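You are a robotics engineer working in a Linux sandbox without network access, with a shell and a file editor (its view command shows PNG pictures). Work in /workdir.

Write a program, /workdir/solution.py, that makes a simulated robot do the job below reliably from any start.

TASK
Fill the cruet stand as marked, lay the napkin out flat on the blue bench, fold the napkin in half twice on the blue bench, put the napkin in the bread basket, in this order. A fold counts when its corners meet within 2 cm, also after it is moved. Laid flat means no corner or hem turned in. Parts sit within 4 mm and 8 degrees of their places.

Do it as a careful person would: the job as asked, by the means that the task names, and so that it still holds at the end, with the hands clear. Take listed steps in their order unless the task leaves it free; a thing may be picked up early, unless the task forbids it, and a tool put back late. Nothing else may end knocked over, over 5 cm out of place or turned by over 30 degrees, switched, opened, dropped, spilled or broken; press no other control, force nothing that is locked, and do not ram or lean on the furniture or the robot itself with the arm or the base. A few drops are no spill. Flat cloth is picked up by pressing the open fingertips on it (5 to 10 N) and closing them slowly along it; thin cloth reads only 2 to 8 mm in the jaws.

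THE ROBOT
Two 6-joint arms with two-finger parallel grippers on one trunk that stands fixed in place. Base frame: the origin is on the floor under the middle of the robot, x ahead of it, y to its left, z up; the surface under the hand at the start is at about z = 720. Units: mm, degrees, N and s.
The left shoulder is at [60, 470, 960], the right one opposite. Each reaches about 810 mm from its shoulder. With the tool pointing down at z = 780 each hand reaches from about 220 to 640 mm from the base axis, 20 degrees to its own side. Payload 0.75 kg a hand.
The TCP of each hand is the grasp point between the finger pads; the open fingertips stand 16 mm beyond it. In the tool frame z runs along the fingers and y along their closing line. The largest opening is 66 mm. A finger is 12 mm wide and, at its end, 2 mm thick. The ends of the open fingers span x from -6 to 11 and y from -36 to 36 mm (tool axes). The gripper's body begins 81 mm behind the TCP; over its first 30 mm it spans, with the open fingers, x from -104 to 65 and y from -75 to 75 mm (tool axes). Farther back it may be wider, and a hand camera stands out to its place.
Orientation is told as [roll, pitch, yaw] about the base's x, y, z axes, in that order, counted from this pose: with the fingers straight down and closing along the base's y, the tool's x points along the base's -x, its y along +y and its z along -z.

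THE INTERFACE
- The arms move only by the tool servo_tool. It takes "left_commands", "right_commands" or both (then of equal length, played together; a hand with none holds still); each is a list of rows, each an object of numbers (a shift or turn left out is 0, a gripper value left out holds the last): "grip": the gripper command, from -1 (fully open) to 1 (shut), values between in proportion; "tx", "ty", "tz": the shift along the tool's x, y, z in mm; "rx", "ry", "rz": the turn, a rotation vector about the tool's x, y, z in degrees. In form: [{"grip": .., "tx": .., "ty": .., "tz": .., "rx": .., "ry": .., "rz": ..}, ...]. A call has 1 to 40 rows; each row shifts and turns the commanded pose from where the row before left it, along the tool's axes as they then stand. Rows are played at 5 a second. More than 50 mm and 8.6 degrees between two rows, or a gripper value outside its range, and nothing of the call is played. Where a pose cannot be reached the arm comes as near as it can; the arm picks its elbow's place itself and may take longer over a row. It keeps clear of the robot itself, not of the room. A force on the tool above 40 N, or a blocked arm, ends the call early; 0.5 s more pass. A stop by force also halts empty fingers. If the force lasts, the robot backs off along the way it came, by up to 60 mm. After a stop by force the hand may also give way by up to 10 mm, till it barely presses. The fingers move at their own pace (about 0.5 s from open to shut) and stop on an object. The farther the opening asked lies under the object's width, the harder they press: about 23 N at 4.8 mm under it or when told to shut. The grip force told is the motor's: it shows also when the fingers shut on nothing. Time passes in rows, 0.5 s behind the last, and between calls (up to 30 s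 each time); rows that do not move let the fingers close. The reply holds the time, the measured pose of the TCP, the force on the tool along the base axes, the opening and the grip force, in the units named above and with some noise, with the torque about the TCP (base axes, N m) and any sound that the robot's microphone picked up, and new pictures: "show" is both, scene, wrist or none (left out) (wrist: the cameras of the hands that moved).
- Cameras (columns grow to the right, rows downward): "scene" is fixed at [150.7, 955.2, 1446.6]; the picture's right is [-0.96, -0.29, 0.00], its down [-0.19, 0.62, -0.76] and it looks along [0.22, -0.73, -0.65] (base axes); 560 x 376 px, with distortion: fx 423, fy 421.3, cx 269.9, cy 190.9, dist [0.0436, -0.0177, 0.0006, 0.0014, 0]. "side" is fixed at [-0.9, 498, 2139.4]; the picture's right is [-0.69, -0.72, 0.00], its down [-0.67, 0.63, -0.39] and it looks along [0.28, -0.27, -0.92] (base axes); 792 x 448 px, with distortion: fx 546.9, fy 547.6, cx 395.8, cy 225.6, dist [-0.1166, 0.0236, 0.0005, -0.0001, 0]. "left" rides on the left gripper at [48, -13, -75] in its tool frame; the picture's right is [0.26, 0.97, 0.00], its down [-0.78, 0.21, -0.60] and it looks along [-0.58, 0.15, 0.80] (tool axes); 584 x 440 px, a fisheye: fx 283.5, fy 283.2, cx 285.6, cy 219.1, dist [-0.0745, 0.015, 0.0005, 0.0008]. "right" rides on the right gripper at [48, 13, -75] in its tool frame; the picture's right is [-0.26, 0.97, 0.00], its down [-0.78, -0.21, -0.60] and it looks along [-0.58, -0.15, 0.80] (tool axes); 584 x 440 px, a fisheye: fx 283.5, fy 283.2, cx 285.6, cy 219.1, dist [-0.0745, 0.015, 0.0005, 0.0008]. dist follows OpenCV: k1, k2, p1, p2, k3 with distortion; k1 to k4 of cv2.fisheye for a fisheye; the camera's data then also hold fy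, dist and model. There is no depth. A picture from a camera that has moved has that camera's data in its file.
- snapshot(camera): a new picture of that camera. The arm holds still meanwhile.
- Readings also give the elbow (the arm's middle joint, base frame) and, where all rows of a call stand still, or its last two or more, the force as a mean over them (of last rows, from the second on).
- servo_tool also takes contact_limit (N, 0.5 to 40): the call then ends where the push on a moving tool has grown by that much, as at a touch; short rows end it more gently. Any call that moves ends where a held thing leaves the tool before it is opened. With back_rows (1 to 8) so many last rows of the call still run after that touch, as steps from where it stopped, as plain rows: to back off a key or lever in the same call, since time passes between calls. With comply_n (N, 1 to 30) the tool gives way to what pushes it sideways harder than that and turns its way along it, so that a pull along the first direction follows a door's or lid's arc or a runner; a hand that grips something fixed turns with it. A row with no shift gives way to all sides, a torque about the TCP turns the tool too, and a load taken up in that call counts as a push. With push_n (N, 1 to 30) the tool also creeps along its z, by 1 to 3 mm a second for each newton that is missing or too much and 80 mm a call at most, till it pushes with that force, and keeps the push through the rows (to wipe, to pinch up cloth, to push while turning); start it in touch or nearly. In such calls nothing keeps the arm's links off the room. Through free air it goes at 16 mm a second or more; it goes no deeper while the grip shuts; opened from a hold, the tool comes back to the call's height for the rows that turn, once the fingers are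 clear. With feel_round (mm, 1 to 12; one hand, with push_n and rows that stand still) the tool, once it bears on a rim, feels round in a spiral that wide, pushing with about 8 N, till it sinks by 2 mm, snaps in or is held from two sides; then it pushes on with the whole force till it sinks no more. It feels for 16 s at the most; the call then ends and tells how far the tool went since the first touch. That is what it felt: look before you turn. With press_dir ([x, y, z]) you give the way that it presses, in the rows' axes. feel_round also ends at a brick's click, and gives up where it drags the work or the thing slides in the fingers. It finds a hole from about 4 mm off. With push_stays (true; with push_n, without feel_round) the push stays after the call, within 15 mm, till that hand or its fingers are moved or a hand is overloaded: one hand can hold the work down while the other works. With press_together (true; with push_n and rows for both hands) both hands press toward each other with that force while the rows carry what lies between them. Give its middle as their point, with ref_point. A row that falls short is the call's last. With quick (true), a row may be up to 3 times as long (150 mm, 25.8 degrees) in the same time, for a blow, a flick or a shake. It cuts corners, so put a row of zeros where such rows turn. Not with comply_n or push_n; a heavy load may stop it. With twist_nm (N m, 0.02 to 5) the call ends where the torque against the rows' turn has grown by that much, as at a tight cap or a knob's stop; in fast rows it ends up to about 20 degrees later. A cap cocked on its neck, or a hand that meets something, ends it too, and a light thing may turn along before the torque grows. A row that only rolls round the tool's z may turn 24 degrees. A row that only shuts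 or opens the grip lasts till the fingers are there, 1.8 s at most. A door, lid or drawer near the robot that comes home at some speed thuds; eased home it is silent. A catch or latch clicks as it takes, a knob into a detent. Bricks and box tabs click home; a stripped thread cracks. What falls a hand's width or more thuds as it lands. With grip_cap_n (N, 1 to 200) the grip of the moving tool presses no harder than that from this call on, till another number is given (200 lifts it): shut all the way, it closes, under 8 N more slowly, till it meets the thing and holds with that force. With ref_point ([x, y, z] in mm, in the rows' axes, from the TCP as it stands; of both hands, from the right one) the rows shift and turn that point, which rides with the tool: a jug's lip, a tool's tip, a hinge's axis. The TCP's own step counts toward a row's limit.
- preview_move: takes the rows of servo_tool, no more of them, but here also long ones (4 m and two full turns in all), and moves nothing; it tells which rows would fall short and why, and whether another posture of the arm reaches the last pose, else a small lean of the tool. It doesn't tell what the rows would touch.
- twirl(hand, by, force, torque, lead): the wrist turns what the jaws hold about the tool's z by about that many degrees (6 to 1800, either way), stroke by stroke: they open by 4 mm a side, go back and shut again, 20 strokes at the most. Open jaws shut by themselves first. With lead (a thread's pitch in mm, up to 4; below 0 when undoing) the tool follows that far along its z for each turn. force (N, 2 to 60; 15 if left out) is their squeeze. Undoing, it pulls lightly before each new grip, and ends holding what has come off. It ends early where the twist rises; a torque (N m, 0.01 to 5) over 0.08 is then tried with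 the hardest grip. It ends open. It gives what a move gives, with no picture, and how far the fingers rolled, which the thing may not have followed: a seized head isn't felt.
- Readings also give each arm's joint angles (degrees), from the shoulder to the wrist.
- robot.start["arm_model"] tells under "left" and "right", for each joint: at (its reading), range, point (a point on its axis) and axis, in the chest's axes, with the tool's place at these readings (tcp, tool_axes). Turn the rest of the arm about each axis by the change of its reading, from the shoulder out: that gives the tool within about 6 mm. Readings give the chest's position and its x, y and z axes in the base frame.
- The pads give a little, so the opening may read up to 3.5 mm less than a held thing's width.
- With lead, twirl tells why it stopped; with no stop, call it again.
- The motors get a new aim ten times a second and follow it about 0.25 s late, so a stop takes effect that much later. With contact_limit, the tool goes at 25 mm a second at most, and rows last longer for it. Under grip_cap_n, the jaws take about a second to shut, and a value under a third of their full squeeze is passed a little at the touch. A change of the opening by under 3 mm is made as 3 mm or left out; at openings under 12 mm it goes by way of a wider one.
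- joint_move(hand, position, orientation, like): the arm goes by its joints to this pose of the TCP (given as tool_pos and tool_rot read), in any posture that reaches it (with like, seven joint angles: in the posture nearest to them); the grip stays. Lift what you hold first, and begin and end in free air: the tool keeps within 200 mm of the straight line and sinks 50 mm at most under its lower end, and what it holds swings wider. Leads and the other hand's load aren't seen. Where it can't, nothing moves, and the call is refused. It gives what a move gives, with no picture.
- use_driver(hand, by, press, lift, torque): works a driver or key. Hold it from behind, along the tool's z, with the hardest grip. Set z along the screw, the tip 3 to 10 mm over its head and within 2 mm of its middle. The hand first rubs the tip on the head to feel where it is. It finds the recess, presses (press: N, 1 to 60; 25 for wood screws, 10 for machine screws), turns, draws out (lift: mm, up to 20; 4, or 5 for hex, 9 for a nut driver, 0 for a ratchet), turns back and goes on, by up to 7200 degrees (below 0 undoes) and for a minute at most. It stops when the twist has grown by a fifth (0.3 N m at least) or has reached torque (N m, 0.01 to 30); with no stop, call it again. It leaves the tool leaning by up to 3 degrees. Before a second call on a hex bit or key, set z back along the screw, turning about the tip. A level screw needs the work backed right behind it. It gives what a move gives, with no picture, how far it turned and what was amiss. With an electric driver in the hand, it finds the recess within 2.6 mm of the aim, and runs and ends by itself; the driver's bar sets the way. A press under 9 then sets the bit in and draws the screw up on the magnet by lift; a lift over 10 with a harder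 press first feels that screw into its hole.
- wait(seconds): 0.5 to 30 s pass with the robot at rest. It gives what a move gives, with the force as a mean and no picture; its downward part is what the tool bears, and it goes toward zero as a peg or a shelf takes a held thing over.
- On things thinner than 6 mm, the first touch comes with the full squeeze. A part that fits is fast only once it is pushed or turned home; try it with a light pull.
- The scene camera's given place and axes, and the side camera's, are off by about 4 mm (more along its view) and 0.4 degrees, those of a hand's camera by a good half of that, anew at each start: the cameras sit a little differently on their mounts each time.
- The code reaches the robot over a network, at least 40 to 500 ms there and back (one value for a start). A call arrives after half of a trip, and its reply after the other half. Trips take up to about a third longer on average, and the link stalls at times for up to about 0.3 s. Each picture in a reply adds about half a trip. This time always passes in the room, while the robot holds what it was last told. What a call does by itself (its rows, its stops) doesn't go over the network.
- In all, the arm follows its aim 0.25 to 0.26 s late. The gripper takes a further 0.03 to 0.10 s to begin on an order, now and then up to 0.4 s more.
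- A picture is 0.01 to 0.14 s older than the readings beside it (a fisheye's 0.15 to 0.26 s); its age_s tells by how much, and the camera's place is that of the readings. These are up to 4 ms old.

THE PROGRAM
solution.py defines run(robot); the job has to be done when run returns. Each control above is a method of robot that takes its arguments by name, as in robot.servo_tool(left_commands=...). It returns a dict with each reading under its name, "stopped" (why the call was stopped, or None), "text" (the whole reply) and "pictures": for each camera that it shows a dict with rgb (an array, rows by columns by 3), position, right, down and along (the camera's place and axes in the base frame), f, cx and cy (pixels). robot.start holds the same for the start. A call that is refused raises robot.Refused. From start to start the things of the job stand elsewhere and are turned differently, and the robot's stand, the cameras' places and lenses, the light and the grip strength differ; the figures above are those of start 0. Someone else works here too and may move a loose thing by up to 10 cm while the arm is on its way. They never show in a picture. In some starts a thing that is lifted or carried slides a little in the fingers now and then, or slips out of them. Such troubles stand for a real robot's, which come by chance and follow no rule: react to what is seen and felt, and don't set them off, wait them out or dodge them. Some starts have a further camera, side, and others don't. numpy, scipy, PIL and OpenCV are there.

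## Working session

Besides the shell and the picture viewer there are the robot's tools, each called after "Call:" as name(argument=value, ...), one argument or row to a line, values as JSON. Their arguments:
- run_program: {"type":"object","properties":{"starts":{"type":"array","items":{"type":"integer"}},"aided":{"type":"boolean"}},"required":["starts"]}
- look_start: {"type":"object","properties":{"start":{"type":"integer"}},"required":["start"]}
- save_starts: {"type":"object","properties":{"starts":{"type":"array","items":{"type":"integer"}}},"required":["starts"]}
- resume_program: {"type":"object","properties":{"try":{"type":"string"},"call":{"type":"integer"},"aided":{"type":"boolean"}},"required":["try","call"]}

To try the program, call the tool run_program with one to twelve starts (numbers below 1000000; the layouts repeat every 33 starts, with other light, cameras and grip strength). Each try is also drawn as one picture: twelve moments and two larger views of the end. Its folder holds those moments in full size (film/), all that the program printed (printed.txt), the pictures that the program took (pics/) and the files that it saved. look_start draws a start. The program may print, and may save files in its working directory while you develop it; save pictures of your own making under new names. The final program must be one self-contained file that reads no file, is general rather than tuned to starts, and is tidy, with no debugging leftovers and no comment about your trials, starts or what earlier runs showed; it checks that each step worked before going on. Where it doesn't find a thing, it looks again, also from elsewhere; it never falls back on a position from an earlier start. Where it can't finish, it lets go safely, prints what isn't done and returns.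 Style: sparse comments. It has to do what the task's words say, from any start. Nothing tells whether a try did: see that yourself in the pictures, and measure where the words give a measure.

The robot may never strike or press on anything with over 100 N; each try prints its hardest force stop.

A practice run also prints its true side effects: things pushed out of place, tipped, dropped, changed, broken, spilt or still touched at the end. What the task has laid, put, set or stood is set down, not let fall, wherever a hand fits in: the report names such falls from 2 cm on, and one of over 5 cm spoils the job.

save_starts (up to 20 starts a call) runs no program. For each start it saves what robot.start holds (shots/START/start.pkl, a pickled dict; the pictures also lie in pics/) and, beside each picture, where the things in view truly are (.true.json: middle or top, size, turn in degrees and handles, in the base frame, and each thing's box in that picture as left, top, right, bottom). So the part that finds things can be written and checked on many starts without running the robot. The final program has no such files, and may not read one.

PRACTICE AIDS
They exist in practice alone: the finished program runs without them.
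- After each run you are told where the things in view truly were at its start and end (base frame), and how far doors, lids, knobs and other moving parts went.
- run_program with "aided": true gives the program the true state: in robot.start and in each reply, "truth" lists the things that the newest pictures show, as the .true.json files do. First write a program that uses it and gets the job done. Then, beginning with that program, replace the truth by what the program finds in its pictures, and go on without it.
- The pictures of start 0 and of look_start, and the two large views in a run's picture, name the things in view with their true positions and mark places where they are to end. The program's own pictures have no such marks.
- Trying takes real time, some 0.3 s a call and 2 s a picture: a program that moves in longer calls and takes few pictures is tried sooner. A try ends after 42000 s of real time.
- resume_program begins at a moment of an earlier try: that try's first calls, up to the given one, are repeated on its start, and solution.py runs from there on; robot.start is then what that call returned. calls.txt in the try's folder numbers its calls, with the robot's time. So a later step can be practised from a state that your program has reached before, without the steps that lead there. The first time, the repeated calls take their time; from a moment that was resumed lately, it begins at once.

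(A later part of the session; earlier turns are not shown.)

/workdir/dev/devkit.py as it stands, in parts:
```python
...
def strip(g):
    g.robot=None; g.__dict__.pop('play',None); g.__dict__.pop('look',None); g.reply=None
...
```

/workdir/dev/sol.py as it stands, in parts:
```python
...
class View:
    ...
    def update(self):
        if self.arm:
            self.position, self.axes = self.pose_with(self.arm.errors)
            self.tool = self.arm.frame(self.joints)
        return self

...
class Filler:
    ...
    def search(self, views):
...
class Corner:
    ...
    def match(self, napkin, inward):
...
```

```bash
cd /workdir/dev; sed -n 288,382p parts/70_cloth.py; cat parts/60_napkin.py
```

```text
        self.debug("laid")
        self.land(holds, lay[-1], 0 if flip else way)

    def plan_trail(self, corner, twist):
        options = [entry for arm in self.rig.arms for entry in self.corner_holds(arm, corner)]
        for _, hold in sorted(options, key=lambda entry: entry[0]):
            side = hold.arm.side
            first = np.array([290.0, -150 * side])
            for last in np.array([[570, 220], [570, 180], [570, 140], [520, 140]]) * [1, side]:
                hold.spin = wrap(heading(first - last) - hold.inward + twist)
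                hold.last_pitch = self.laying_pitch(hold, last, 50)
                if hold.last_pitch is None:
                    continue
                above = np.array([400.0, 0])
                route = [[hold.carried(hold.shut, 60)], [hold.carried(hold.shut + 0.5 * (above - hold.shut), 300)],
                         [hold.carried(above, 450, hold.spin / 2, 0)], [hold.carried(first, 440, hold.spin, 0)],
                         [hold.carried(first + 0.2 * (last - first), 340, hold.spin, 0)],
                         [hold.carried(last, 30, hold.spin, hold.last_pitch)]]
                if self.fits([hold], route):
                    return [hold], route
        return None

    def trail(self, holds, route):
        """Lifts the napkin by one tip till it hangs, and draws it out across the bench."""
        self.survey.park(self.rig.other(holds[0].arm))
        self.take(holds)
        self.carry(holds, route[:1], 90)
        self.carry(holds, route[1:4])
        self.debug("start")
        self.carry(holds, route[4:], 130)
        self.land(holds, route[-1])

    def open_out(self, napkin, last, flip=False, twist=0, daring=0):
        """Lays the napkin out anew, by corners far from the last points.

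        With flip its other face comes up; with a twist it is laid on its edge, so that a fold falls open.
        """
        def worth(corner):
            trailing = min([norm(corner.tip - point) for point in last], default=0) > 200
            usual = np.clip(corner.trueness, 0, 0.8) + 0.3 * (corner.opening < 105) + 0.3 * trailing
            return (1 - corner.opening / 100 if twist else usual) + daring * self.chance.random()

        def edge_worth(edge):
            whole = min(norm(edge), SIDE - 20) / 30 * (napkin.area > 0.7 * SIDE ** 2)
            return whole + (norm(edge) - abs(wrap(heading(edge) - 90))) / 600

        worths = {corner: worth(corner) for corner in napkin.corners}
        corners = sorted(worths, key=worths.get, reverse=True)
        pairs = [(a, b) for a, b in itertools.permutations(corners[:6], 2) if 150 < norm(a.tip - b.tip) < 350]
        pairs.sort(key=lambda pair: sum(map(worths.get, pair)) + edge_worth(pair[0].tip - pair[1].tip), reverse=True)
        for pair in pairs if not twist and (last or napkin.area > 0.4 * SIDE ** 2) else ():
            plan = self.plan_spread(pair, napkin.middle, flip)
            if plan:
                print("spread", [(c.tip.round().tolist(), round(float(c.trueness), 2)) for c in pair], plan[2], "FLIP" * flip, self.width)  # dev
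                self.spread(*plan)
                return [tip_of(arm.goal)[:2] for arm in self.rig.arms]
        for corner, turned in itertools.product(corners, (twist, -twist) if twist else (0,)):
            plan = self.plan_trail(corner, turned)
            if plan:
                print("trail", corner.tip.round(), round(corner.trueness, 2), plan[0][0].arm.name, turned, self.width)  # dev
                self.trail(*plan)
                return [tip_of(plan[0][0].arm.goal)[:2]]
        raise Unfinished("the napkin lies where it cannot be picked up")

    def touches(self, arm, points, beside=None):
        """Ways to lead the shut fingertips through points on the bench, the most upright first."""
        radial, found = heading(np.mean(points, 0) - arm.shoulder[:2]), []
        leans = [np.zeros(3)] + [np.r_[tilt * toward(radial + 90 + way), 0]
                                 for tilt in (10, 20, 30, 40) for way in range(0, 360, 45)]
        for yaw in radial + np.array([0, 45, -45, 90, -90, 135, -135]):
            route, cost = [], 0.1 * abs(yaw - radial)
            for xy in points:
                for lean in leans:
                    pose = tipped(at_height(xy, TOUCH_Z), turn(lean) @ tool_axes([0, 0, yaw]), yaw)
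                    if in_reach(arm, pose, 4) and self.room.clearance(arm, pose, 4) > 5 and (
                            beside is None or between_hands((arm, self.rig.other(arm)), (pose, beside), 4) > 15):
                        route.append(pose)
                        cost += norm(lean) / len(points)
                        break
            if len(route) == len(points):
                found.append((cost, np.array(route)))
        return sorted(found, key=lambda entry: entry[0])

    def bear_down(self, poses, forces):
        """Sets shut fingertips on the bench; returns by how much each goal lies off its pose."""
        rig = self.rig
        rig.travel({arm: [within_reach(arm, raised(pose, 130) + [0, 40 * arm.side, 0, 0, 0, 0], 4), raised(pose, 14)]
                    for arm, pose in poses.items()},
                   200, {arm: 1 for arm in poses})
        rig.settle(list(poses), 3, 2)
        goals = self.touch_down(poses, forces)
        return {arm: goals[arm] - pose for arm, pose in poses.items()}

    def stroke(self, tracks, force=4):
        """Draws the cloth along the bench under shut fingertips, through each hand's points."""


# ---------------------------------------------------------------- seeing the napkin

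SIDE = 330.0
BLUNT = 29.0  # a tip that is wider than this is turned in
CHECK = 29.3  # the period of the checks; the napkin's midlines are borders between stripes


def hues(rgb):
    """Redness against green, and warmth against blue."""
    r, g, b = np.moveaxis(rgb, -1, 0) + 4
    return (r - g) / (r + g), (r - b) / (r + b), (g - b) / (g + b)


def spread_out(values, known, sigma):
    """Fills a raster from its known cells."""
    known = known.astype(np.float32)
    blur = lambda image: cv2.GaussianBlur(image, (0, 0), sigma)
    return (blur(values * known) + 1e-3 * np.median(values[known > 0])) / (blur(known) + 1e-3)


def cleaned(mask, radius):
    closed = cv2.morphologyEx(mask.astype(np.uint8), cv2.MORPH_CLOSE, disc(2))
    return cv2.morphologyEx(closed, cv2.MORPH_OPEN, disc(radius))


def cloth_in(view, grid, room, z):
    """For each cell: whether this picture shows cloth there, and whether it shows the cell at all."""
    points = at_height(grid.points, z)
    pixels = view.project(points)
    rgb = sample(smooth(view, 0.5), pixels)
    hidden = room.hidden(view, 4)
    paint_hull(hidden, view, on_stand(room.stand, box_surface((-85, 85), (-70, 70), (-26, 0), 200)))
    shown = (sample(hidden, pixels, 1) == 0) & (room.before_ledge(points) > 6) & (points[..., 0] > room.front + 3)
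    red, warm, yellow = hues(rgb)
    checks = shown & (red > 0.24) & (yellow < 0.4 * red) & (rgb[..., 0] > 45)
    checks = cv2.morphologyEx(checks.astype(np.uint8), cv2.MORPH_OPEN, disc(2 / grid.step))
    if checks.sum() * grid.step ** 2 < 200:
        return np.zeros(grid.shape, bool), shown, red
    distance = ndimage.distance_transform_edt(checks == 0) * grid.step
    near = shown & (distance < 18) & (warm > -0.08)
    whites = near & (red < np.percentile(red[near], 25))
    white, tint = np.median(warm[whites]), np.median(yellow[whites])
    bench = spread_out(warm, shown & (distance > 30) & (warm < white - 0.03), 12 / grid.step)
    cloth = shown & (distance < 45) & (warm > (white + bench) / 2) & (yellow < tint + 0.06 + 0.3 * np.maximum(red, 0))
    return cloth, shown, red


class Corner:
    """A tip of the outline; trueness tells how well it and its checks match a flat corner of the napkin."""

    def __init__(self, napkin, index):
        outline = napkin.outline
        self.tip = outline[index]
        near = napkin.inner[norm(napkin.inner - self.tip) < 55]
        self.inward = heading(near.mean(0) - self.tip)
        self.opening = len(near) * 9 / (np.pi * 55 ** 2) * 360
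        fits = [self.match(napkin, self.inward + turned) for turned in range(-16, 17, 4)]
        self.trueness, point, inward = max(fits, key=lambda fit: fit[0])
        if self.trueness > 0.55:
            self.tip, self.inward = point, inward

    def match(self, napkin, inward):
        axes = np.array([toward(inward - 45), toward(inward + 45)])
        steps = np.arange(-27, 80, 2.0)
        points = self.tip + np.stack(np.meshgrid(steps, steps, indexing="ij"), -1) @ axes
        cloth, red = (napkin.grid.read(image, points) for image in (napkin.mask.astype(np.float32), napkin.red))
        u, v = np.meshgrid(*[np.arange(-15, 64, 2.0)] * 2, indexing="ij")
        inside = ((u > 0) & (v > 0)).astype(np.float32)
        total = lambda image, weight: cv2.matchTemplate(image, weight.astype(np.float32), cv2.TM_CCORR)
        wrong = (inside.sum() - total(cloth, inside) + total(cloth, 1 - inside)) / inside.sum()
        spread = np.sqrt(np.maximum(total(red ** 2, inside) - total(red, inside) ** 2 / inside.sum(), 1e-3))
        stripes = [inside * np.sin(2 * np.pi * (w - SIDE / 2) / CHECK) for w in (u, v)]
        checks = sum(np.abs(total(red, wave / norm(wave.ravel()))) for wave in stripes) / spread / np.sqrt(2)
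        score = checks - 2 * wrong
        cell = np.array(np.unravel_index(np.argmax(score), score.shape))
        return score.max(), self.tip + (2 * cell - 12) @ axes, inward


class Napkin:
    """The napkin's outline on the bench, from pictures taken at different places."""

    def __init__(self, views, room, z=BENCH_Z + 3):
        self.grid = grid = Grid((150, -560), (780, 480), 1.0)
        self.views = views  # dev
        masks, shown, reds = map(np.array, zip(*(cloth_in(view, grid, room, z) for view in views)))
        self.sights, self.masks, self.eyes = list(zip(reds, shown)), masks, np.array([view.position for view in views])
        mask = cleaned(masks.any(0) & (masks | ~shown).all(0), 2)
        contours = cv2.findContours(mask, cv2.RETR_EXTERNAL, cv2.CHAIN_APPROX_NONE)[0]
        self.area = max(map(cv2.contourArea, contours), default=0)
        if self.area:
            contour = max(contours, key=cv2.contourArea)
            self.mask = cv2.drawContours(np.zeros_like(mask), [contour], 0, 1, -1)
            self.outline = grid.point(contour[:, 0, ::-1])
            self.inner = grid.points[::3, ::3][self.mask[::3, ::3] > 0]
            self.middle = self.inner.mean(0)
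            nearness = shown / np.array([norm(at_height(grid.points, z) - view.position) ** 6 for view in views])
            self.red = ((reds * nearness).sum(0) / (nearness.sum(0) + 1e-30)).astype(np.float32)

    def corners(self):
        kernel = disc(28).astype(np.float32)
        filled = self.grid.read(cv2.filter2D(self.mask.astype(np.float32), -1, kernel / kernel.sum()), self.outline)
        tips = (filled < 0.42) & (filled <= ndimage.minimum_filter1d(filled, 61, mode="wrap"))
        return [Corner(self, index) for index in np.flatnonzero(tips & ~np.roll(tips, 1))]

    def frame(self):
        """The corners of the four straight lines that bound the outline best, counterclockwise."""
        box = cv2.boxPoints(cv2.minAreaRect(self.outline.astype(np.float32))).astype(float)
        box = box[np.argsort([heading(point - self.middle) for point in box])]
        for _ in range(3):
            lines = []
            for a, b in zip(box, np.roll(box, -1, 0)):
                along, across = (self.outline - a) @ unit(b - a), (self.outline - a) @ toward(heading(b - a) + 90)
                near = (np.abs(along - norm(b - a) / 2) < norm(b - a) / 2 - 15) & (np.abs(across) < 30)
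                if near.sum() < 20:
                    return box
                *way, x, y = cv2.fitLine(self.outline[near].astype(np.float32), cv2.DIST_L2, 0, 0.01, 0.01).ravel()
                lines.append([way[1], -way[0], way[0] * y - way[1] * x])
            meets = np.cross(np.roll(lines, 1, 0), lines)
            box = meets[:, :2] / meets[:, 2:]
        return box

    @property
    def upright(self):
        """The frame's corners: far left, near left, near right, far right."""
        return np.roll(self.frame, -np.argmax(self.frame @ [1, 1]), 0)

    @property
    def sides(self):
        """The frame's sides: left, near, right, far."""
        return norm(np.roll(self.upright, -1, 0) - self.upright)

    def stripe_way(self, about):
        """The direction of the stripes that run near a given one."""
        core = cv2.erode(self.mask, disc(10))[::3, ::3] > 0
        angles = heading(about) + np.arange(-7, 7.1, 0.2)
        strength = np.zeros(len(angles))
        for red, shown in self.sights:
            used = core & shown[::3, ::3]
            points, values = self.grid.points[::3, ::3][used], red[::3, ::3][used]
            bands = (points @ toward(heading(about) + 90) // (2 * CHECK)).astype(int)
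            waves = np.exp(2j * np.pi / CHECK * points @ toward(angles + 90))
            for band in np.unique(bands):
                strength += np.abs((values[bands == band] - values.mean()) @ waves[bands == band])
        return toward(angles[np.argmax(strength)])

    def shear(self):
        """By how many degrees the weave is out of square; positive where the frame's first corner is acute."""
        a, b, c, d = self.frame
        return np.degrees(np.arcsin(self.stripe_way(b - a + c - d) @ self.stripe_way(d - a + c - b)))

    def tips(self):
        """For each corner of the frame: the outline's farthest point, the way into the cloth, and how blunt it is."""
        tips = []
        for corner, before, after in zip(self.frame, np.roll(self.frame, 1, 0), np.roll(self.frame, -1, 0)):
            inward = unit(unit(before - corner) + unit(after - corner))
            depth = self.outline @ inward
            front = self.outline[depth < depth.min() + 5]
            across = front @ toward(heading(inward) + 90)
            middle = (front[np.argmin(across)] + front[np.argmax(across)]) / 2
            tips.append((middle + (depth.min() - middle @ inward) * inward, inward, np.ptp(across)))
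        return tips

    @property
    def tip_gaps(self):
        return norm(self.outline[:, None] - self.frame).min(0)

    @property
    def dents(self):
        """How far the outline strays inside and outside its frame."""
        frame = self.frame.astype(np.float32)
        depths = [cv2.pointPolygonTest(frame, tuple(map(float, point)), True) for point in self.outline[::3]]
        return max(depths), -min(depths)

    def tucks(self, least, most):
        """The tips of a nearly open napkin that are so blunt."""
        return [tip for tip in self.tips if least <= tip[2] < most] if self.area > 0.65 * SIDE ** 2 else []

    def is_open(self):
        """Whether all four tips show, though there may be rucks."""
        return (self.area > 0.88 * SIDE ** 2 and self.sides.min() > SIDE - 45 and not self.tucks(BLUNT, 999)
                and max(self.dents) < 20)

    def is_flat(self, slack=0):
        return (self.is_open() and self.area > 0.975 * SIDE ** 2 and self.sides.min() > SIDE - 15 - slack
                and max(self.tip_gaps.max() - 1, *self.dents) < 14 + slack and abs(self.shear) < 2 + slack / 3)

    def drawn_in(self, tip, axes):
        """How far a tip falls short of the point where its hems meet."""
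        outline = (self.outline - tip) @ axes
        hems = [np.median(np.r_[outline[(np.abs(outline[:, 1 - k] - 50) < 20) & (outline[:, k] < 20), k], 0])
                for k in (0, 1)]
        return ((outline - hems) @ toward(45)).min()

    def rise(self, tip, axes):
        """How high a tip stands, by how its outline shifts against the checks between two pictures."""
        local, ways = (self.grid.points - tip) @ axes, toward(np.linspace(10, 80, 5))
        inner, near = (np.abs(local - 45).max(-1) < 30) & self.masks.all(0), np.abs(local - 15).max(-1) < 45
        if inner.sum() < 900:
            return 0
        waves = [(red[inner] - red[inner].mean()) @ np.exp(2j * np.pi * local[inner] / CHECK) for red, _ in self.sights]
        pinks = self.masks & [red > np.percentile(red[inner], (10, 50)).mean() for red, _ in self.sights]
        first, second = ((local[near & (cleaned(pink, 1) > 0)] @ ways).min(0) for pink in pinks)
        shifts = second - first - CHECK / (2 * np.pi) * np.angle(waves[1] / waves[0]) @ ways
        slopes = np.diff((tip - self.eyes[:, :2]) / (self.eyes[:, 2:] - BENCH_Z), axis=0)[0] @ axes @ ways
        height = shifts @ slopes / (slopes @ slopes)
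        return height if height < 20 else 0  # more is glare on the bench

    def curl(self, tip, inward):
        axes = toward(heading(inward) + np.array([-45, 45]))
        return max(self.drawn_in(tip, axes), 1.6 * self.rise(tip, axes))

    def end_widths(self):
        """How wide a strip that runs away from the robot is near its two ends."""
        _, _, near, far = self.upright
        along, across = (self.inner - near) @ unit(far - near), (self.outline - near) @ toward(heading(far - near) + 90)
        places = (self.outline - near) @ unit(far - near)
        return np.array([np.ptp(across[np.abs(places - end) < 40]) for end in (along.min(), along.max())])

    def is_strip(self):
        """Whether it lies folded once, lengthwise away from the robot, with no layer standing out."""
        left, _, right, _ = self.sides
        return (self.area > 0.45 * SIDE ** 2 and min(left, right) > SIDE - 18 and self.end_widths().max() < 175
                and self.tip_gaps.max() < 18 and max(self.dents) < 14)

    def is_square(self):
        return (self.area > 0.215 * SIDE ** 2 and self.sides.max() < 186 and self.tip_gaps.max() < 20
                and max(self.dents) < 16)

    def weave(self):
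        """Of a flat napkin: whether the stripes just beyond and just left of its middle are red (1) or white."""
        far_left, near_left, near_right, far_right = self.upright
        shares = np.linspace(0.05, 0.95, 120)
        right, left = (near + shares[:, None, None] * (far - near)
                       for near, far in ((near_right, far_right), (near_left, far_left)))
        red = self.grid.read(self.red, right + shares[:, None] * (left - right))
        return np.sign(np.array([red.mean(1), red.mean(0)]) @ np.sin(2 * np.pi * (shares - 0.5) * SIDE / CHECK))

    def layers(self, corner, axes, signs, size=36):
        """A stack's outer corner, and how far along two axes the checks put its top layer's corner inside that."""
        local = (self.grid.points[self.mask > 0] - corner) @ axes.T
        local = local[np.abs(local - 10).max(1) < 32]
        if len(local) < 400:
            raise Mishap("the napkin's corner was not found")
        outer = corner + np.percentile(local, 2, 0) @ axes
        steps = np.arange(-10, 24 + size)
        cells = np.stack(np.meshgrid(steps, steps, indexing="ij"), -1)
        stripe = np.tanh(3 * np.sin(2 * np.pi * (SIDE / 2 - np.arange(size) - 0.5) / CHECK))
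        checks = np.outer(1.6 + signs[0] * stripe, 1.6 + signs[1] * stripe).astype(np.float32)
        fits = []
        for first, second in itertools.product(range(-12, 13, 4), repeat=2):
            skew = np.array([toward(first), toward(90 + second)])
            patch = self.grid.read(self.red, outer + cells @ skew @ axes)
            score = cv2.matchTemplate(patch, checks, cv2.TM_CCOEFF_NORMED)
            score -= 0.004 * np.indices(score.shape).sum(0)
            cell = np.unravel_index(np.argmax(score), score.shape)
            fits.append((score[cell], cells[cell] @ skew))
        print("layers", outer.round(1), max(fits, key=lambda fit: fit[0]))
        return outer, np.maximum(max(fits, key=lambda fit: fit[0])[1], 0)

    def stripes(self, point, way):
        """The stripes that cross a line through a point, as a wave's amplitude and phase there."""
        along, across = np.arange(-58, 58.1, 2.0), np.arange(-12, 18, 2.0)
        inward = toward(heading(way) + 90)
        inward *= np.sign(inward @ (self.middle - point))
        profile = self.grid.read(self.red, point + along[:, None, None] * way + across[:, None] * inward).mean(1)
        return np.sum((profile - profile.mean()) * np.hanning(len(along)) * np.exp(2j * np.pi * along / CHECK))

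    def midline(self, insets, most):
        """Points on the line that halves the napkin, inside its left and its right edge, told by the checks."""
        first = np.argmax(self.frame[:, 1] + np.roll(self.frame[:, 1], -1))
        a, b, c, d = np.roll(self.frame, -first, 0)
        ends, ways = np.array([a + b, c + d]) / 2, unit(np.array([b - a, c - d]))
        points = ends + np.c_[insets] * unit(ends[::-1] - ends)
        waves = np.array([self.stripes(point, way) for point, way in zip(points, ways)])
        shifts = np.angle(waves * -1j * np.sign(waves.sum().imag)) / (2 * np.pi) * CHECK
        print("midline", shifts, np.abs(waves))
        return points + np.clip(shifts, -most, most)[:, None] * ways
```

```bash
cd /workdir/dev; cat zo.py; python3 zo.py 6 300 155_start73:0,1,2,3,4,5,6,7,8,9,10,11,12,13,14,15,16,17,18,19,20,21,22,23
```

```text
"""zo.py cols size RUN:kL,kR : crops round the fingertips"""
import sys,cv2,numpy as np
cols=int(sys.argv[1]); sz=int(sys.argv[2]); ims=[]
for a in sys.argv[3:]:
    r,ks=a.split(':')
    for k in ks.split(','):
        im=cv2.imread('/workdir/runs/%s/top%02d.png'%(r,int(k.rstrip('LRlr'))))
        if k[-1] in 'LRlr': x=584*(k[-1] in 'Rr'); im=np.ascontiguousarray(np.rot90(im[20:280,x+155:x+415],1 if k[-1] in 'Rl' else -1))
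        im=cv2.resize(im,(sz,sz),interpolation=cv2.INTER_CUBIC); cv2.putText(im,k,(5,22),0,.7,(0,255,255),2); ims.append(im)
ims+=[ims[0]*0]*(-len(ims)%cols)
cv2.imwrite('/workdir/dev/o.png',np.vstack([np.hstack(ims[k:k+cols]) for k in range(0,len(ims),cols)]))
```

View /workdir/dev/o.png

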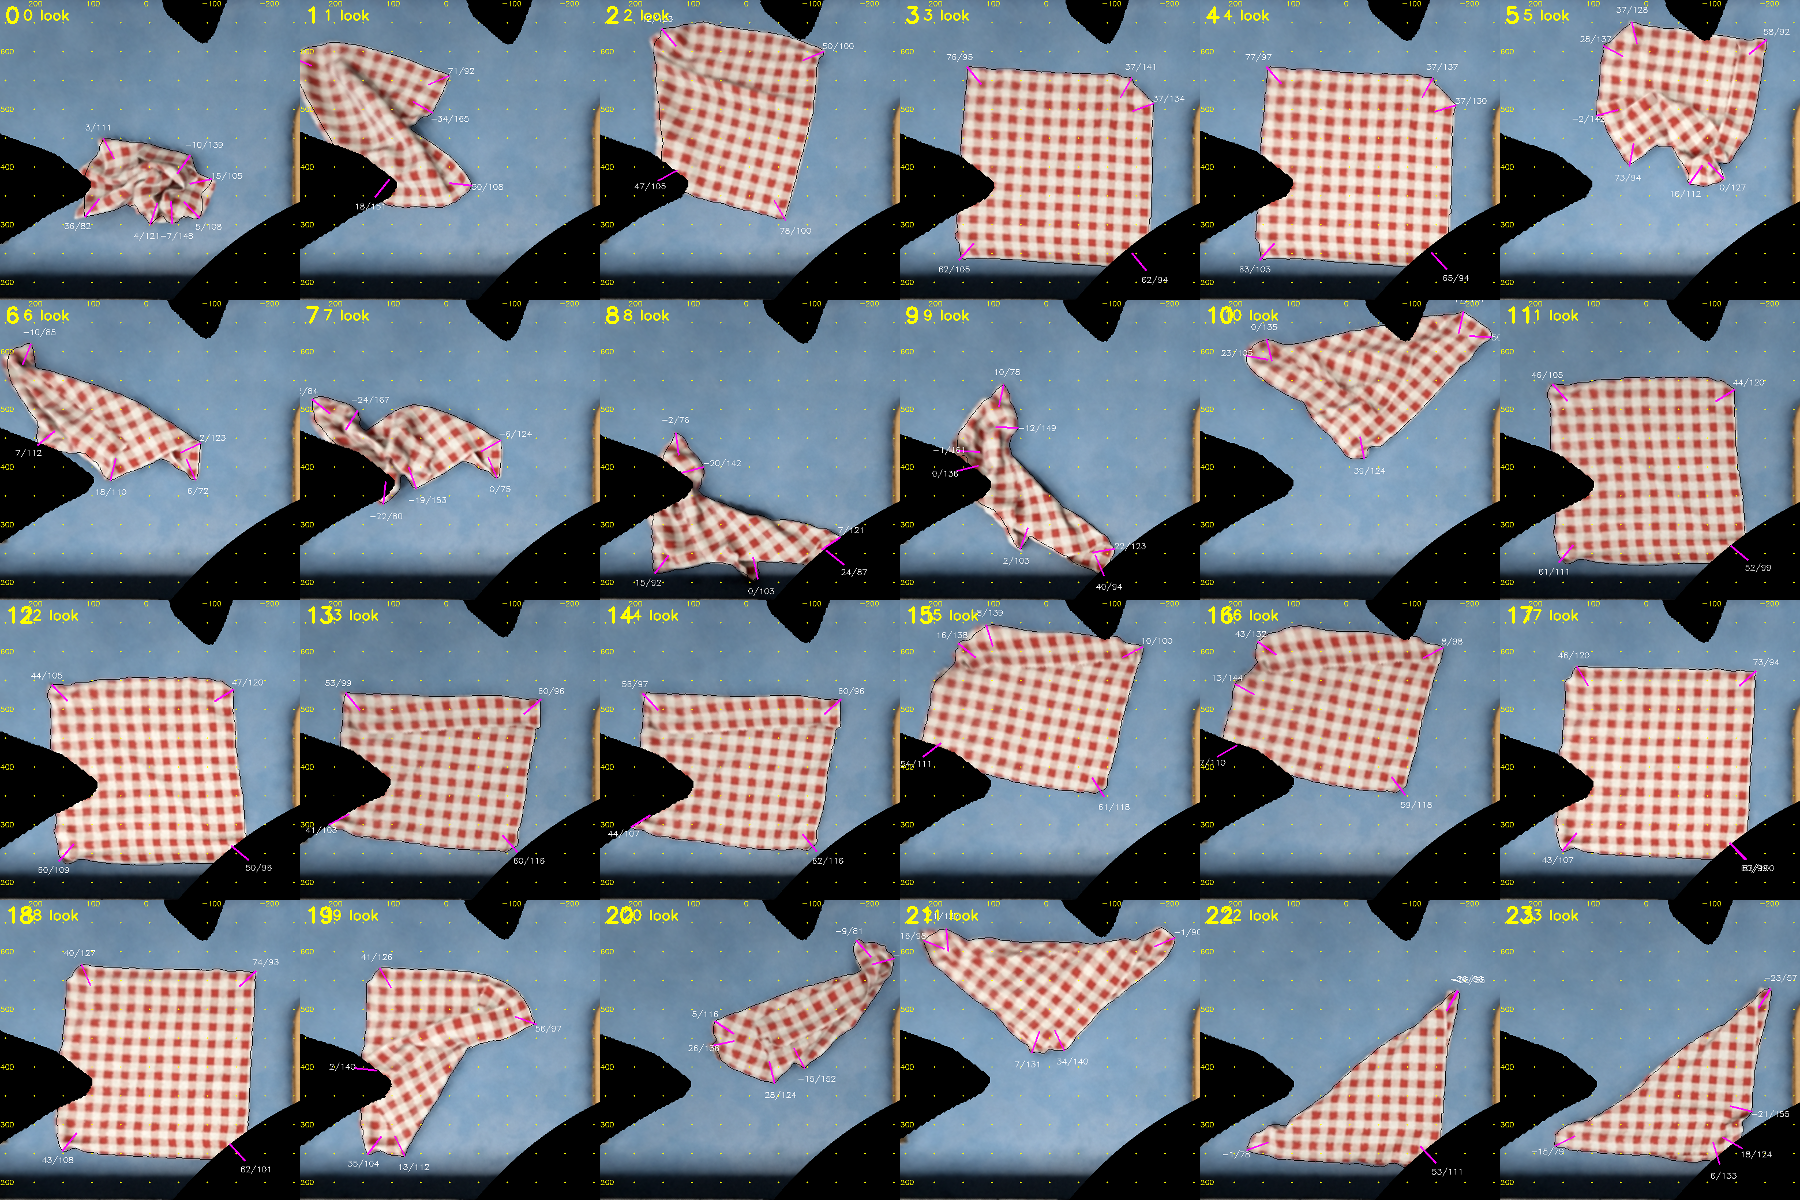

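```bash
cd /workdir/dev; python3 zo.py 7 270 155_start75:0,1,2,3,4,5,7,8,10,11,12,14,15,16,21,24,27,28,29,30,31,32,33,34,35,38,44,46; ls *.py *.md | tr '\n' ' '
```

```text
ck.py common.py devkit.py e1.py e2.py e3.py e4.py e5.py ed.py f1.py f2.py f3.py f4.py f5.py final.py final_solution.py g1.py g10.py g11.py g12.py g13.py g14.py g15.py g16.py g17.py g18.py g19.py g2.py g20.py g21.py g22.py g3.py g4.py g5.py g6.py g7.py g8.py g9.py grid.py h1.py h5.py h6.py h7.py h8.py i1.py i2.py i3.py i4.py i5.py i6.py i7.py i8.py i9.py k1.py k10.py k11.py k12.py k13.py k14.py k15.py k16.py k17.py k18.py k19.py k2.py k20.py k21.py k22.py k23.py k24.py k25.py k26.py k27.py k28.py k29.py k3.py k30.py k31.py k32.py k33.py k34.py k35.py k36.py k37.py k38.py k39.py k4.py k5.py k6.py k7.py k8.py k9.py kin.py p1.py p2.py pairs.py q1.py r1.py r2.py r3.py sh.py sheet.py show.py sol.py t0.py t1.py tops.py trk.py wide.py x_a2.py x_a3.py x_b.py x_c.py x_d.py x_e.py x_e2.py x_f.py x_f2.py x_g.py x_h.py x_h4.py x_k.py x_p.py x_q.py x_s.py x_scan.py x_stow.py x_t.py x_tunnel.py x_u.py x_v.py x_w.py z1.py z2.py zo.py zoom.py ls: cannot access '*.md': No such file or directory
```

View /workdir/dev/o.png

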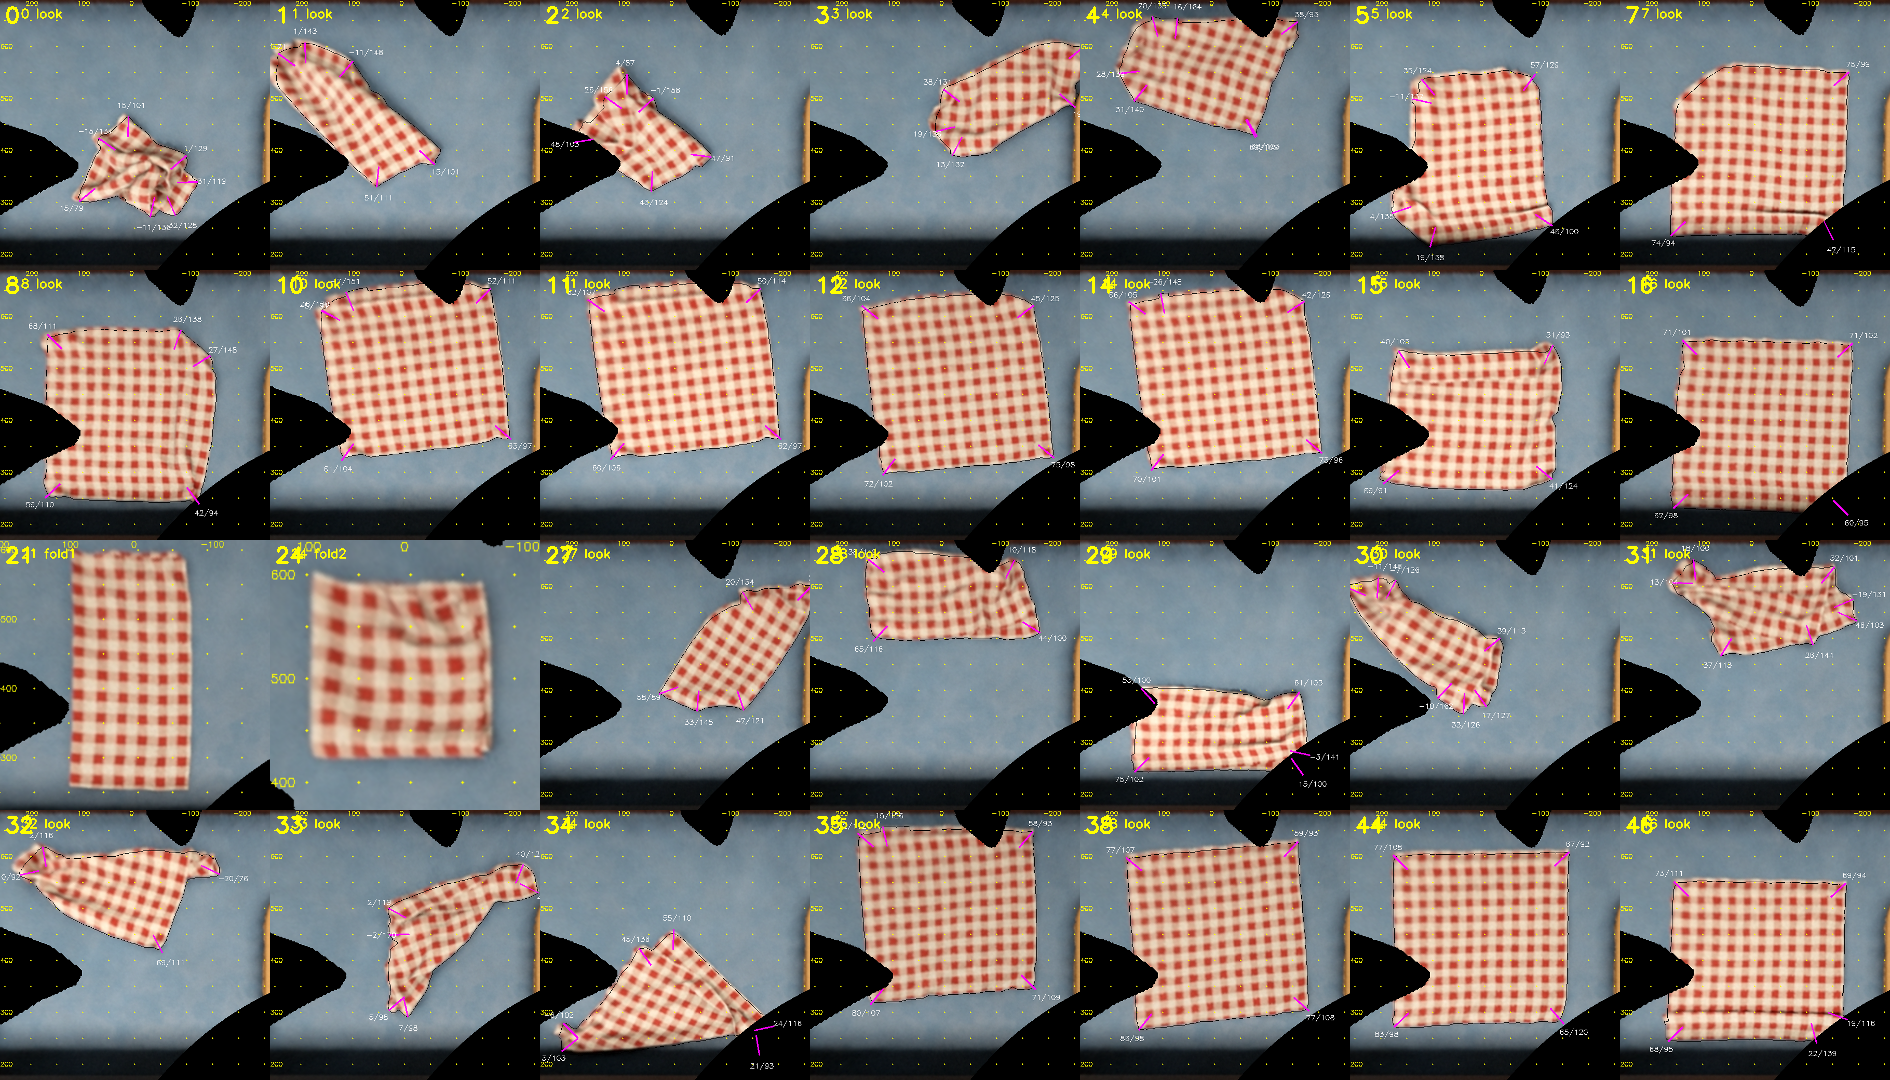

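```bash
cd /workdir/dev; head -3 ../runs/155_start73/calls.txt | cut -c1-300; awk '{print}' ../runs/155_start73/calls.txt | grep -E " 17(0|1)[0-9]\.[0-9]" | cut -c1-260; cat parts/10_base.py | sed -n '/^class Rig/,$p'
```

```text
1 2.9 s servo_tool
2 4.5 s servo_tool
3 5.9 s wait
1044 1702.2 s servo_tool
1045 1703.7 s servo_tool
1046 1704.8 s servo_tool
1047 1705.7 s servo_tool
1048 1706.7 s servo_tool
1049 1708.3 s servo_tool
1050 1709.4 s servo_tool
1051 1712.6 s servo_tool
1052 1714.4 s servo_tool
1053 1716.1 s servo_tool
1054 1719.4 s servo_tool
class Rig:
    def __init__(self, robot):
        self.robot = robot
        self.left, self.right = Arm(robot.start, "left"), Arm(robot.start, "right")
        self.arms = [self.left, self.right]
        self.fixed = [name for name in ("side", "scene") if name in robot.start["pictures"]]  # dev
        self.rested = True

    def other(self, arm):
        return self.right if arm is self.left else self.left

    def note(self, reply):
        self.reply, self.rested = reply, False
        for arm in self.arms:
            arm.read(reply)
        return reply["stopped"]

    def play(self, paths, grips=None, pressing=False, **options):
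        """Plays equally long lists of poses, one a row; returns why it was stopped, or None."""
        first, count = 0, len(next(iter(paths.values())))
        grips = {arm: np.broadcast_to((grips or {}).get(arm, arm.grip), count) for arm in paths}
        while first < count:
            last = first + int(np.ceil((count - first) / np.ceil((count - first) / 40)))
            commands, states = {}, {}
            for arm, path in paths.items():
                commands[arm.name + "_commands"], states[arm] = arm.rows(path[first:last], grips[arm][first:last])
            stopped = self.note(self.robot.servo_tool(**commands, **options))
            cut = re.search(r"(?:the arm can:|stopped in) row (\d+)", self.reply["text"])
            if cut:
                last = min(last, first + max(1, int(cut[1])))
            for arm, path in paths.items():
                (arm.command, run), arm.goal = states[arm][last - first - 1], np.array(path[last - 1])
                arm.grip = float(grips[arm][last - 1])
                if stopped or cut and norm(arm.pose()[:3] - arm.goal[:3]) > 12:
                    arm.command, arm.goal = arm.joints - arm.lag(arm.joints)[0], arm.pose()
                elif not pressing:
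                    known = np.where(np.abs(run) > 1, np.sign(run), 0)
                    arm.assume(np.clip(arm.drag(), np.where(known > 0, 0.8, -1.2), np.where(known < 0, -0.8, 1.2)))
            # bunched cloth that settles in the jaws is told as lost
            if stopped and not ("left the tool" in stopped and all(1 < arm.width < 12 for arm in paths)):
                return stopped
            if any(norm(arm.goal[:3] - path[last - 1][:3]) > 60 for arm, path in paths.items()):
                return "out of reach"
            first = last
        return None

    def move(self, routes, speed=170, grips=None, **options):
        """Moves the arms together along straight lines through their waypoints."""
        routes = {arm: np.vstack([arm.goal, np.atleast_2d(route)]) for arm, route in routes.items()}
        paths = {arm: [] for arm in routes}
        for leg in range(len(next(iter(routes.values()))) - 1):
            steps = np.array([route[leg + 1] - route[leg] for route in routes.values()])
            count = int(max(norm(steps[:, :3]).max() / (speed / 5), norm(steps[:, 3:]).max() / 7)) + 1
            for (arm, route), step in zip(routes.items(), steps):
                paths[arm] += [route[leg] + step * (k + 1) / count for k in range(count)]
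        return self.play(paths, grips, **options)

    def travel(self, routes, speed=170, grips=None):
        stopped = self.move(routes, speed, grips)
        if stopped:
            raise Mishap("an arm was stopped on its way: " + stopped)

    def unwind(self, arm, pose):
        """Takes an arm to a pose by its joints, if its wrist has flipped out of the usual posture."""
        if np.abs(arm.joints - arm.posture(arm.pose())[0]).max() < 60 and abs(arm.joints[3]) < 120:
            return
        print("UNWIND", arm.name, arm.joints, arm.pose())
        self.move({arm: [raised(arm.goal, max(0, 930 - arm.goal[2]))]})
        joints = arm.posture(pose)[0]
        position, axes = arm.forward(joints)
        self.note(self.robot.joint_move(hand=arm.name, position=position.tolist(),
                                        orientation=tool_angles(axes).tolist(), like=np.insert(joints, 2, 0).tolist()))
        arm.command, arm.goal = arm.joints - arm.lag(arm.joints)[0], arm.pose()

    def settle(self, arms, within=1.0, tries=4):
        for _ in range(tries):
            off = [arm for arm in arms if norm(arm.pose()[:3] - arm.goal[:3]) > within]
            if not off:
                break
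            self.play({arm: [arm.goal] for arm in off})

    def set_grip(self, grips, rows=2, **options):
        commands = {}
        for arm, grip in grips.items():
            commands[arm.name + "_commands"] = [{"grip": float(g)} for g in np.linspace(arm.grip, grip, rows + 1)[1:]]
            arm.grip = grip
        return self.note(self.robot.servo_tool(**commands, **options))

    def wait(self, seconds):
        self.note(self.robot.wait(seconds=seconds))
        self.rested = True

    def look(self, camera):
        arm = camera if isinstance(camera, Arm) else None
        if arm and not self.rested:
            self.wait(0.5)
        name = arm.name if arm else camera
        return View(self.robot.snapshot(camera=name)["pictures"][name], arm)
```

```bash
cd /workdir/runs; grep -h -B2 -E "^pinch \[.*\((0\.[0-5]), " 1[2-5]?_start*/out.txt | grep -v "^--" | cut -c1-150 | grep -E "^(spread|trail|pinch)" | head -70; grep -h -cE "^pinch \[\(" 1[2-5]?_start*/out.txt | paste -sd+ | bc
```

```text
spread [([525.0, 105.0], 0.75), ([437.0, -212.0], 0.63)] 1  45.0
pinch [(0.0, array([469.7,  77.9, 721.8])), (2.3, array([ 410. , -159.4,  722.8]))]
pinch [(2.8, array([591.1, 222.1, 723.8])), (0.0, array([435.6,  31.5, 724.1]))]
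spread [([455.0, 123.0], 0.29), ([312.0, -103.0], 0.82)] -1  45.0
pinch [(0.0, array([442.9,  64.8, 726.8])), (2.0, array([371.1, -91.2, 724.2]))]
spread [([512.0, -17.0], 0.8), ([249.0, -204.0], 0.45)] 1  45.0
pinch [(0.0, array([448.8, -12.9, 724.8])), (2.1, array([ 282.7, -155.8,  723. ]))]
spread [([346.0, -84.0], 0.45), ([612.0, -92.0], 0.64)] 1  45.0
pinch [(3.2, array([400.2, -71.6, 728.3])), (0.0, array([ 579.4, -144.2,  724. ]))]
spread [([401.0, 202.0], 0.27), ([321.0, -121.0], 0.65)] -1  45.0
pinch [(1.9, array([415.8, 140.7, 727.9])), (0.0, array([368.4, -84.5, 721.8]))]
spread [([249.0, 100.0], 0.52), ([268.0, -218.0], 0.5)] -1  45.0
pinch [(1.9, array([299.9,  60.9, 727.9])), (0.0, array([ 305.9, -167.4,  723.1]))]
spread [([308.0, 161.0], 0.76), ([313.0, -166.0], 0.74)] -1  45.0
pinch [(2.4, array([352.2, 118.1, 723.2])), (0.0, array([ 355.2, -119.8,  725.5]))]
spread [([411.0, 131.0], -0.09), ([272.0, -149.0], -0.34)] 1  45.0
pinch [(3.0, array([352.2, 122. , 727. ])), (0.0, array([294.6, -94.1, 722. ]))]
spread [([246.0, -131.0], 0.79), ([579.0, -90.0], 0.73)] -1  45.0
pinch [(0.0, array([289.2, -96.9, 728.2])), (2.2, array([525.2, -58.6, 726.6]))]
spread [([658.0, 115.0], 0.73), ([370.0, -36.0], 0.68)] 1  45.0
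pinch [(2.0, array([599.2, 121.4, 727. ])), (0.0, array([383.3,  17.4, 722.6]))]
trail [559. 145.] 0.68 left 0 45.0
pinch [(0.0, array([500. , 125.1, 721.7]))]
trail undo 0 
pinch [(0.0, array([550.2, -38.4, 727.3]))]
spread [([438.0, 194.0], 0.08), ([378.0, -79.0], 0.07)] -1  45.0
pinch [(2.0, array([473.5, 148.7, 722.5])), (0.0, array([428.5, -58. , 723.5]))]
spread [([216.0, 164.0], 0.15), ([231.0, -163.0], 0.24)] -1  45.0
pinch [(2.6, array([261.7, 130.3, 725.5])), (0.0, array([ 270.3, -116.3,  722. ]))]
spread [([238.0, -165.0], 0.62), ([566.0, -184.0], 0.75)] 1 FLIP 45.0
pinch [(7.2, array([ 281.6, -135.1,  722.4])), (0.0, array([ 527.8, -139.2,  724.2]))]
spread [([586.0, 243.0], 0.11), ([330.0, 54.0], 0.51)] -1  45.0
pinch [(2.1, array([549.1, 196.2, 724.7])), (0.0, array([386.5,  46.8, 726.3]))]bash: bc: command not found
```

```bash
cd /workdir/dev; cat > m1.py <<'E'
import re,glob,numpy as np,collections,sys
def seqs(lo=118):
    for f in sorted(glob.glob('../runs/*_start*/out.txt')):
        no=int(f.split('/')[2].split('_')[0])
        if no<lo: continue
        S=[];cur=None
        for l in open(f):
            m=re.match(r'\s*(\d+) pic(\d+) (\w+)',l)
            if m and m[3] in('look','fold1','fold2','turned'):
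                cur=dict(t=int(m[1]),k=int(m[2]),tag=m[3],ops=[],run=f.split('/')[2]); S.append(cur); continue
            if cur is None: continue
            m=re.match(r'\s+seen ([\d.]+) \[(.*?)\] (\S*) \[(.*?)\] \[(.*?)\] \[(.*?)\]',l)
            if m and 'a' not in cur:
                cur.update(a=float(m[1]),sides=np.array(m[2].split(),float),shear=float(m[3]) if m[3] else None,gaps=np.array(m[4].split(),float),blunt=np.array(m[6].split(','),float))
            elif re.match('spread|trail|unfurl|smooth|uncurl|lost|span|pinch \[\(|curl|JUDGE|mishap',l): cur['ops'].append(l.strip())
        S=[s for s in S if 'a' in s]
        if S: yield S
if __name__=='__main__':
    T=collections.defaultdict(list)
    for S in seqs():
        for i,(a,b) in enumerate(zip(S,S[1:])):
            if a['tag']!='look' or b['tag']!='look': continue
            o=[x for x in a['ops'] if x.startswith(('spread','trail'))]
            if not o or any(x.startswith('lost') for x in a['ops']): continue
            o=o[0]; n=0; done=False
            for c in S[i+1:]:
                if c['a']>.9: done=True; break
                n+=any(x.startswith(('spread','trail')) for x in c['ops'])
            ab='<.3' if a['a']<.3 else '<.43' if a['a']<.43 else '<.6' if a['a']<.6 else '<.9' if a['a']<.9 else '>.9'
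            if o.startswith('trail'):
                k='undo' if 'undo' in o else 'twist' if re.search(r' -?90',o[o.index(']'):]) else 'trail'
            else:
                tr=[float(x) for x in re.findall(r'\], (-?[\d.]+)\)',o)]
                k='spread %d true'%sum(t>.45 for t in tr)+(' FLIP' if 'FLIP' in o else '')
            T[ab,k].append((b['a'],n,done))
    for k in sorted(T):
        v=np.array(T[k]); print(k,len(v),'area',np.percentile(v[:,0],(10,30,50,70,90)).round(2),'more ops %.1f'%v[:,1].mean(),'done %.2f'%v[:,2].mean())
E
python3 m1.py
```

```text
('<.3', 'spread 0 true') 12 area [0.32 0.38 0.4  0.43 0.55] more ops 3.0 done 0.92
('<.3', 'spread 1 true') 6 area [0.31 0.36 0.44 0.49 0.54] more ops 2.2 done 1.00
('<.3', 'trail') 52 area [0.26 0.32 0.38 0.42 0.46] more ops 3.1 done 0.94
('<.3', 'twist') 7 area [0.26 0.28 0.33 0.37 0.4 ] more ops 3.1 done 0.86
('<.3', 'undo') 14 area [0.33 0.36 0.39 0.44 0.47] more ops 4.1 done 0.79
('<.43', 'spread 0 true') 48 area [0.31 0.38 0.43 0.52 0.7 ] more ops 3.1 done 0.81
('<.43', 'spread 1 true') 36 area [0.42 0.54 0.69 0.77 0.97] more ops 1.6 done 1.00
('<.43', 'spread 2 true') 2 area [0.48 0.48 0.48 0.49 0.49] more ops 3.0 done 1.00
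('<.43', 'trail') 5 area [0.32 0.34 0.39 0.41 0.45] more ops 4.0 done 0.80
('<.43', 'twist') 13 area [0.27 0.3  0.33 0.36 0.39] more ops 3.2 done 0.77
('<.6', 'spread 0 true') 11 area [0.39 0.42 0.48 0.59 0.86] more ops 2.3 done 0.82
('<.6', 'spread 1 true') 34 area [0.49 0.65 0.77 0.92 0.97] more ops 1.5 done 0.94
('<.6', 'spread 2 true') 24 area [0.49 0.51 0.54 0.97 1.  ] more ops 2.6 done 1.00
('<.6', 'trail') 1 area [0.5 0.5 0.5 0.5 0.5] more ops 2.0 done 1.00
('<.6', 'twist') 18 area [0.27 0.32 0.34 0.37 0.43] more ops 3.1 done 0.72
('<.6', 'undo') 13 area [0.34 0.38 0.43 0.46 0.57] more ops 3.2 done 0.85
('<.9', 'spread 0 true') 2 area [0.97 0.97 0.97 0.97 0.98] more ops 0.0 done 1.00
('<.9', 'spread 1 true') 11 area [0.8  0.86 0.92 0.98 1.  ] more ops 0.5 done 1.00
('<.9', 'spread 2 true') 63 area [0.85 0.96 0.98 0.99 1.01] more ops 0.2 done 0.94
('<.9', 'twist') 1 area [0.32 0.32 0.32 0.32 0.32] more ops 4.0 done 1.00
('>.9', 'spread 1 true') 3 area [0.94 0.95 0.96 0.98 1.  ] more ops 0.0 done 1.00
('>.9', 'spread 1 true FLIP') 1 area [0.76 0.76 0.76 0.76 0.76] more ops 1.0 done 1.00
('>.9', 'spread 2 true') 53 area [0.95 0.98 1.   1.   1.02] more ops 0.0 done 1.00
('>.9', 'spread 2 true FLIP') 18 area [0.76 0.78 0.8  0.81 0.82] more ops 1.2 done 0.67/workdir/dev/m1.py:15: SyntaxWarning: invalid escape sequence '\['
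  elif re.match('spread|trail|unfurl|smooth|uncurl|lost|span|pinch \[\(|curl|JUDGE|mishap',l): cur['ops'].append(l.strip())
```

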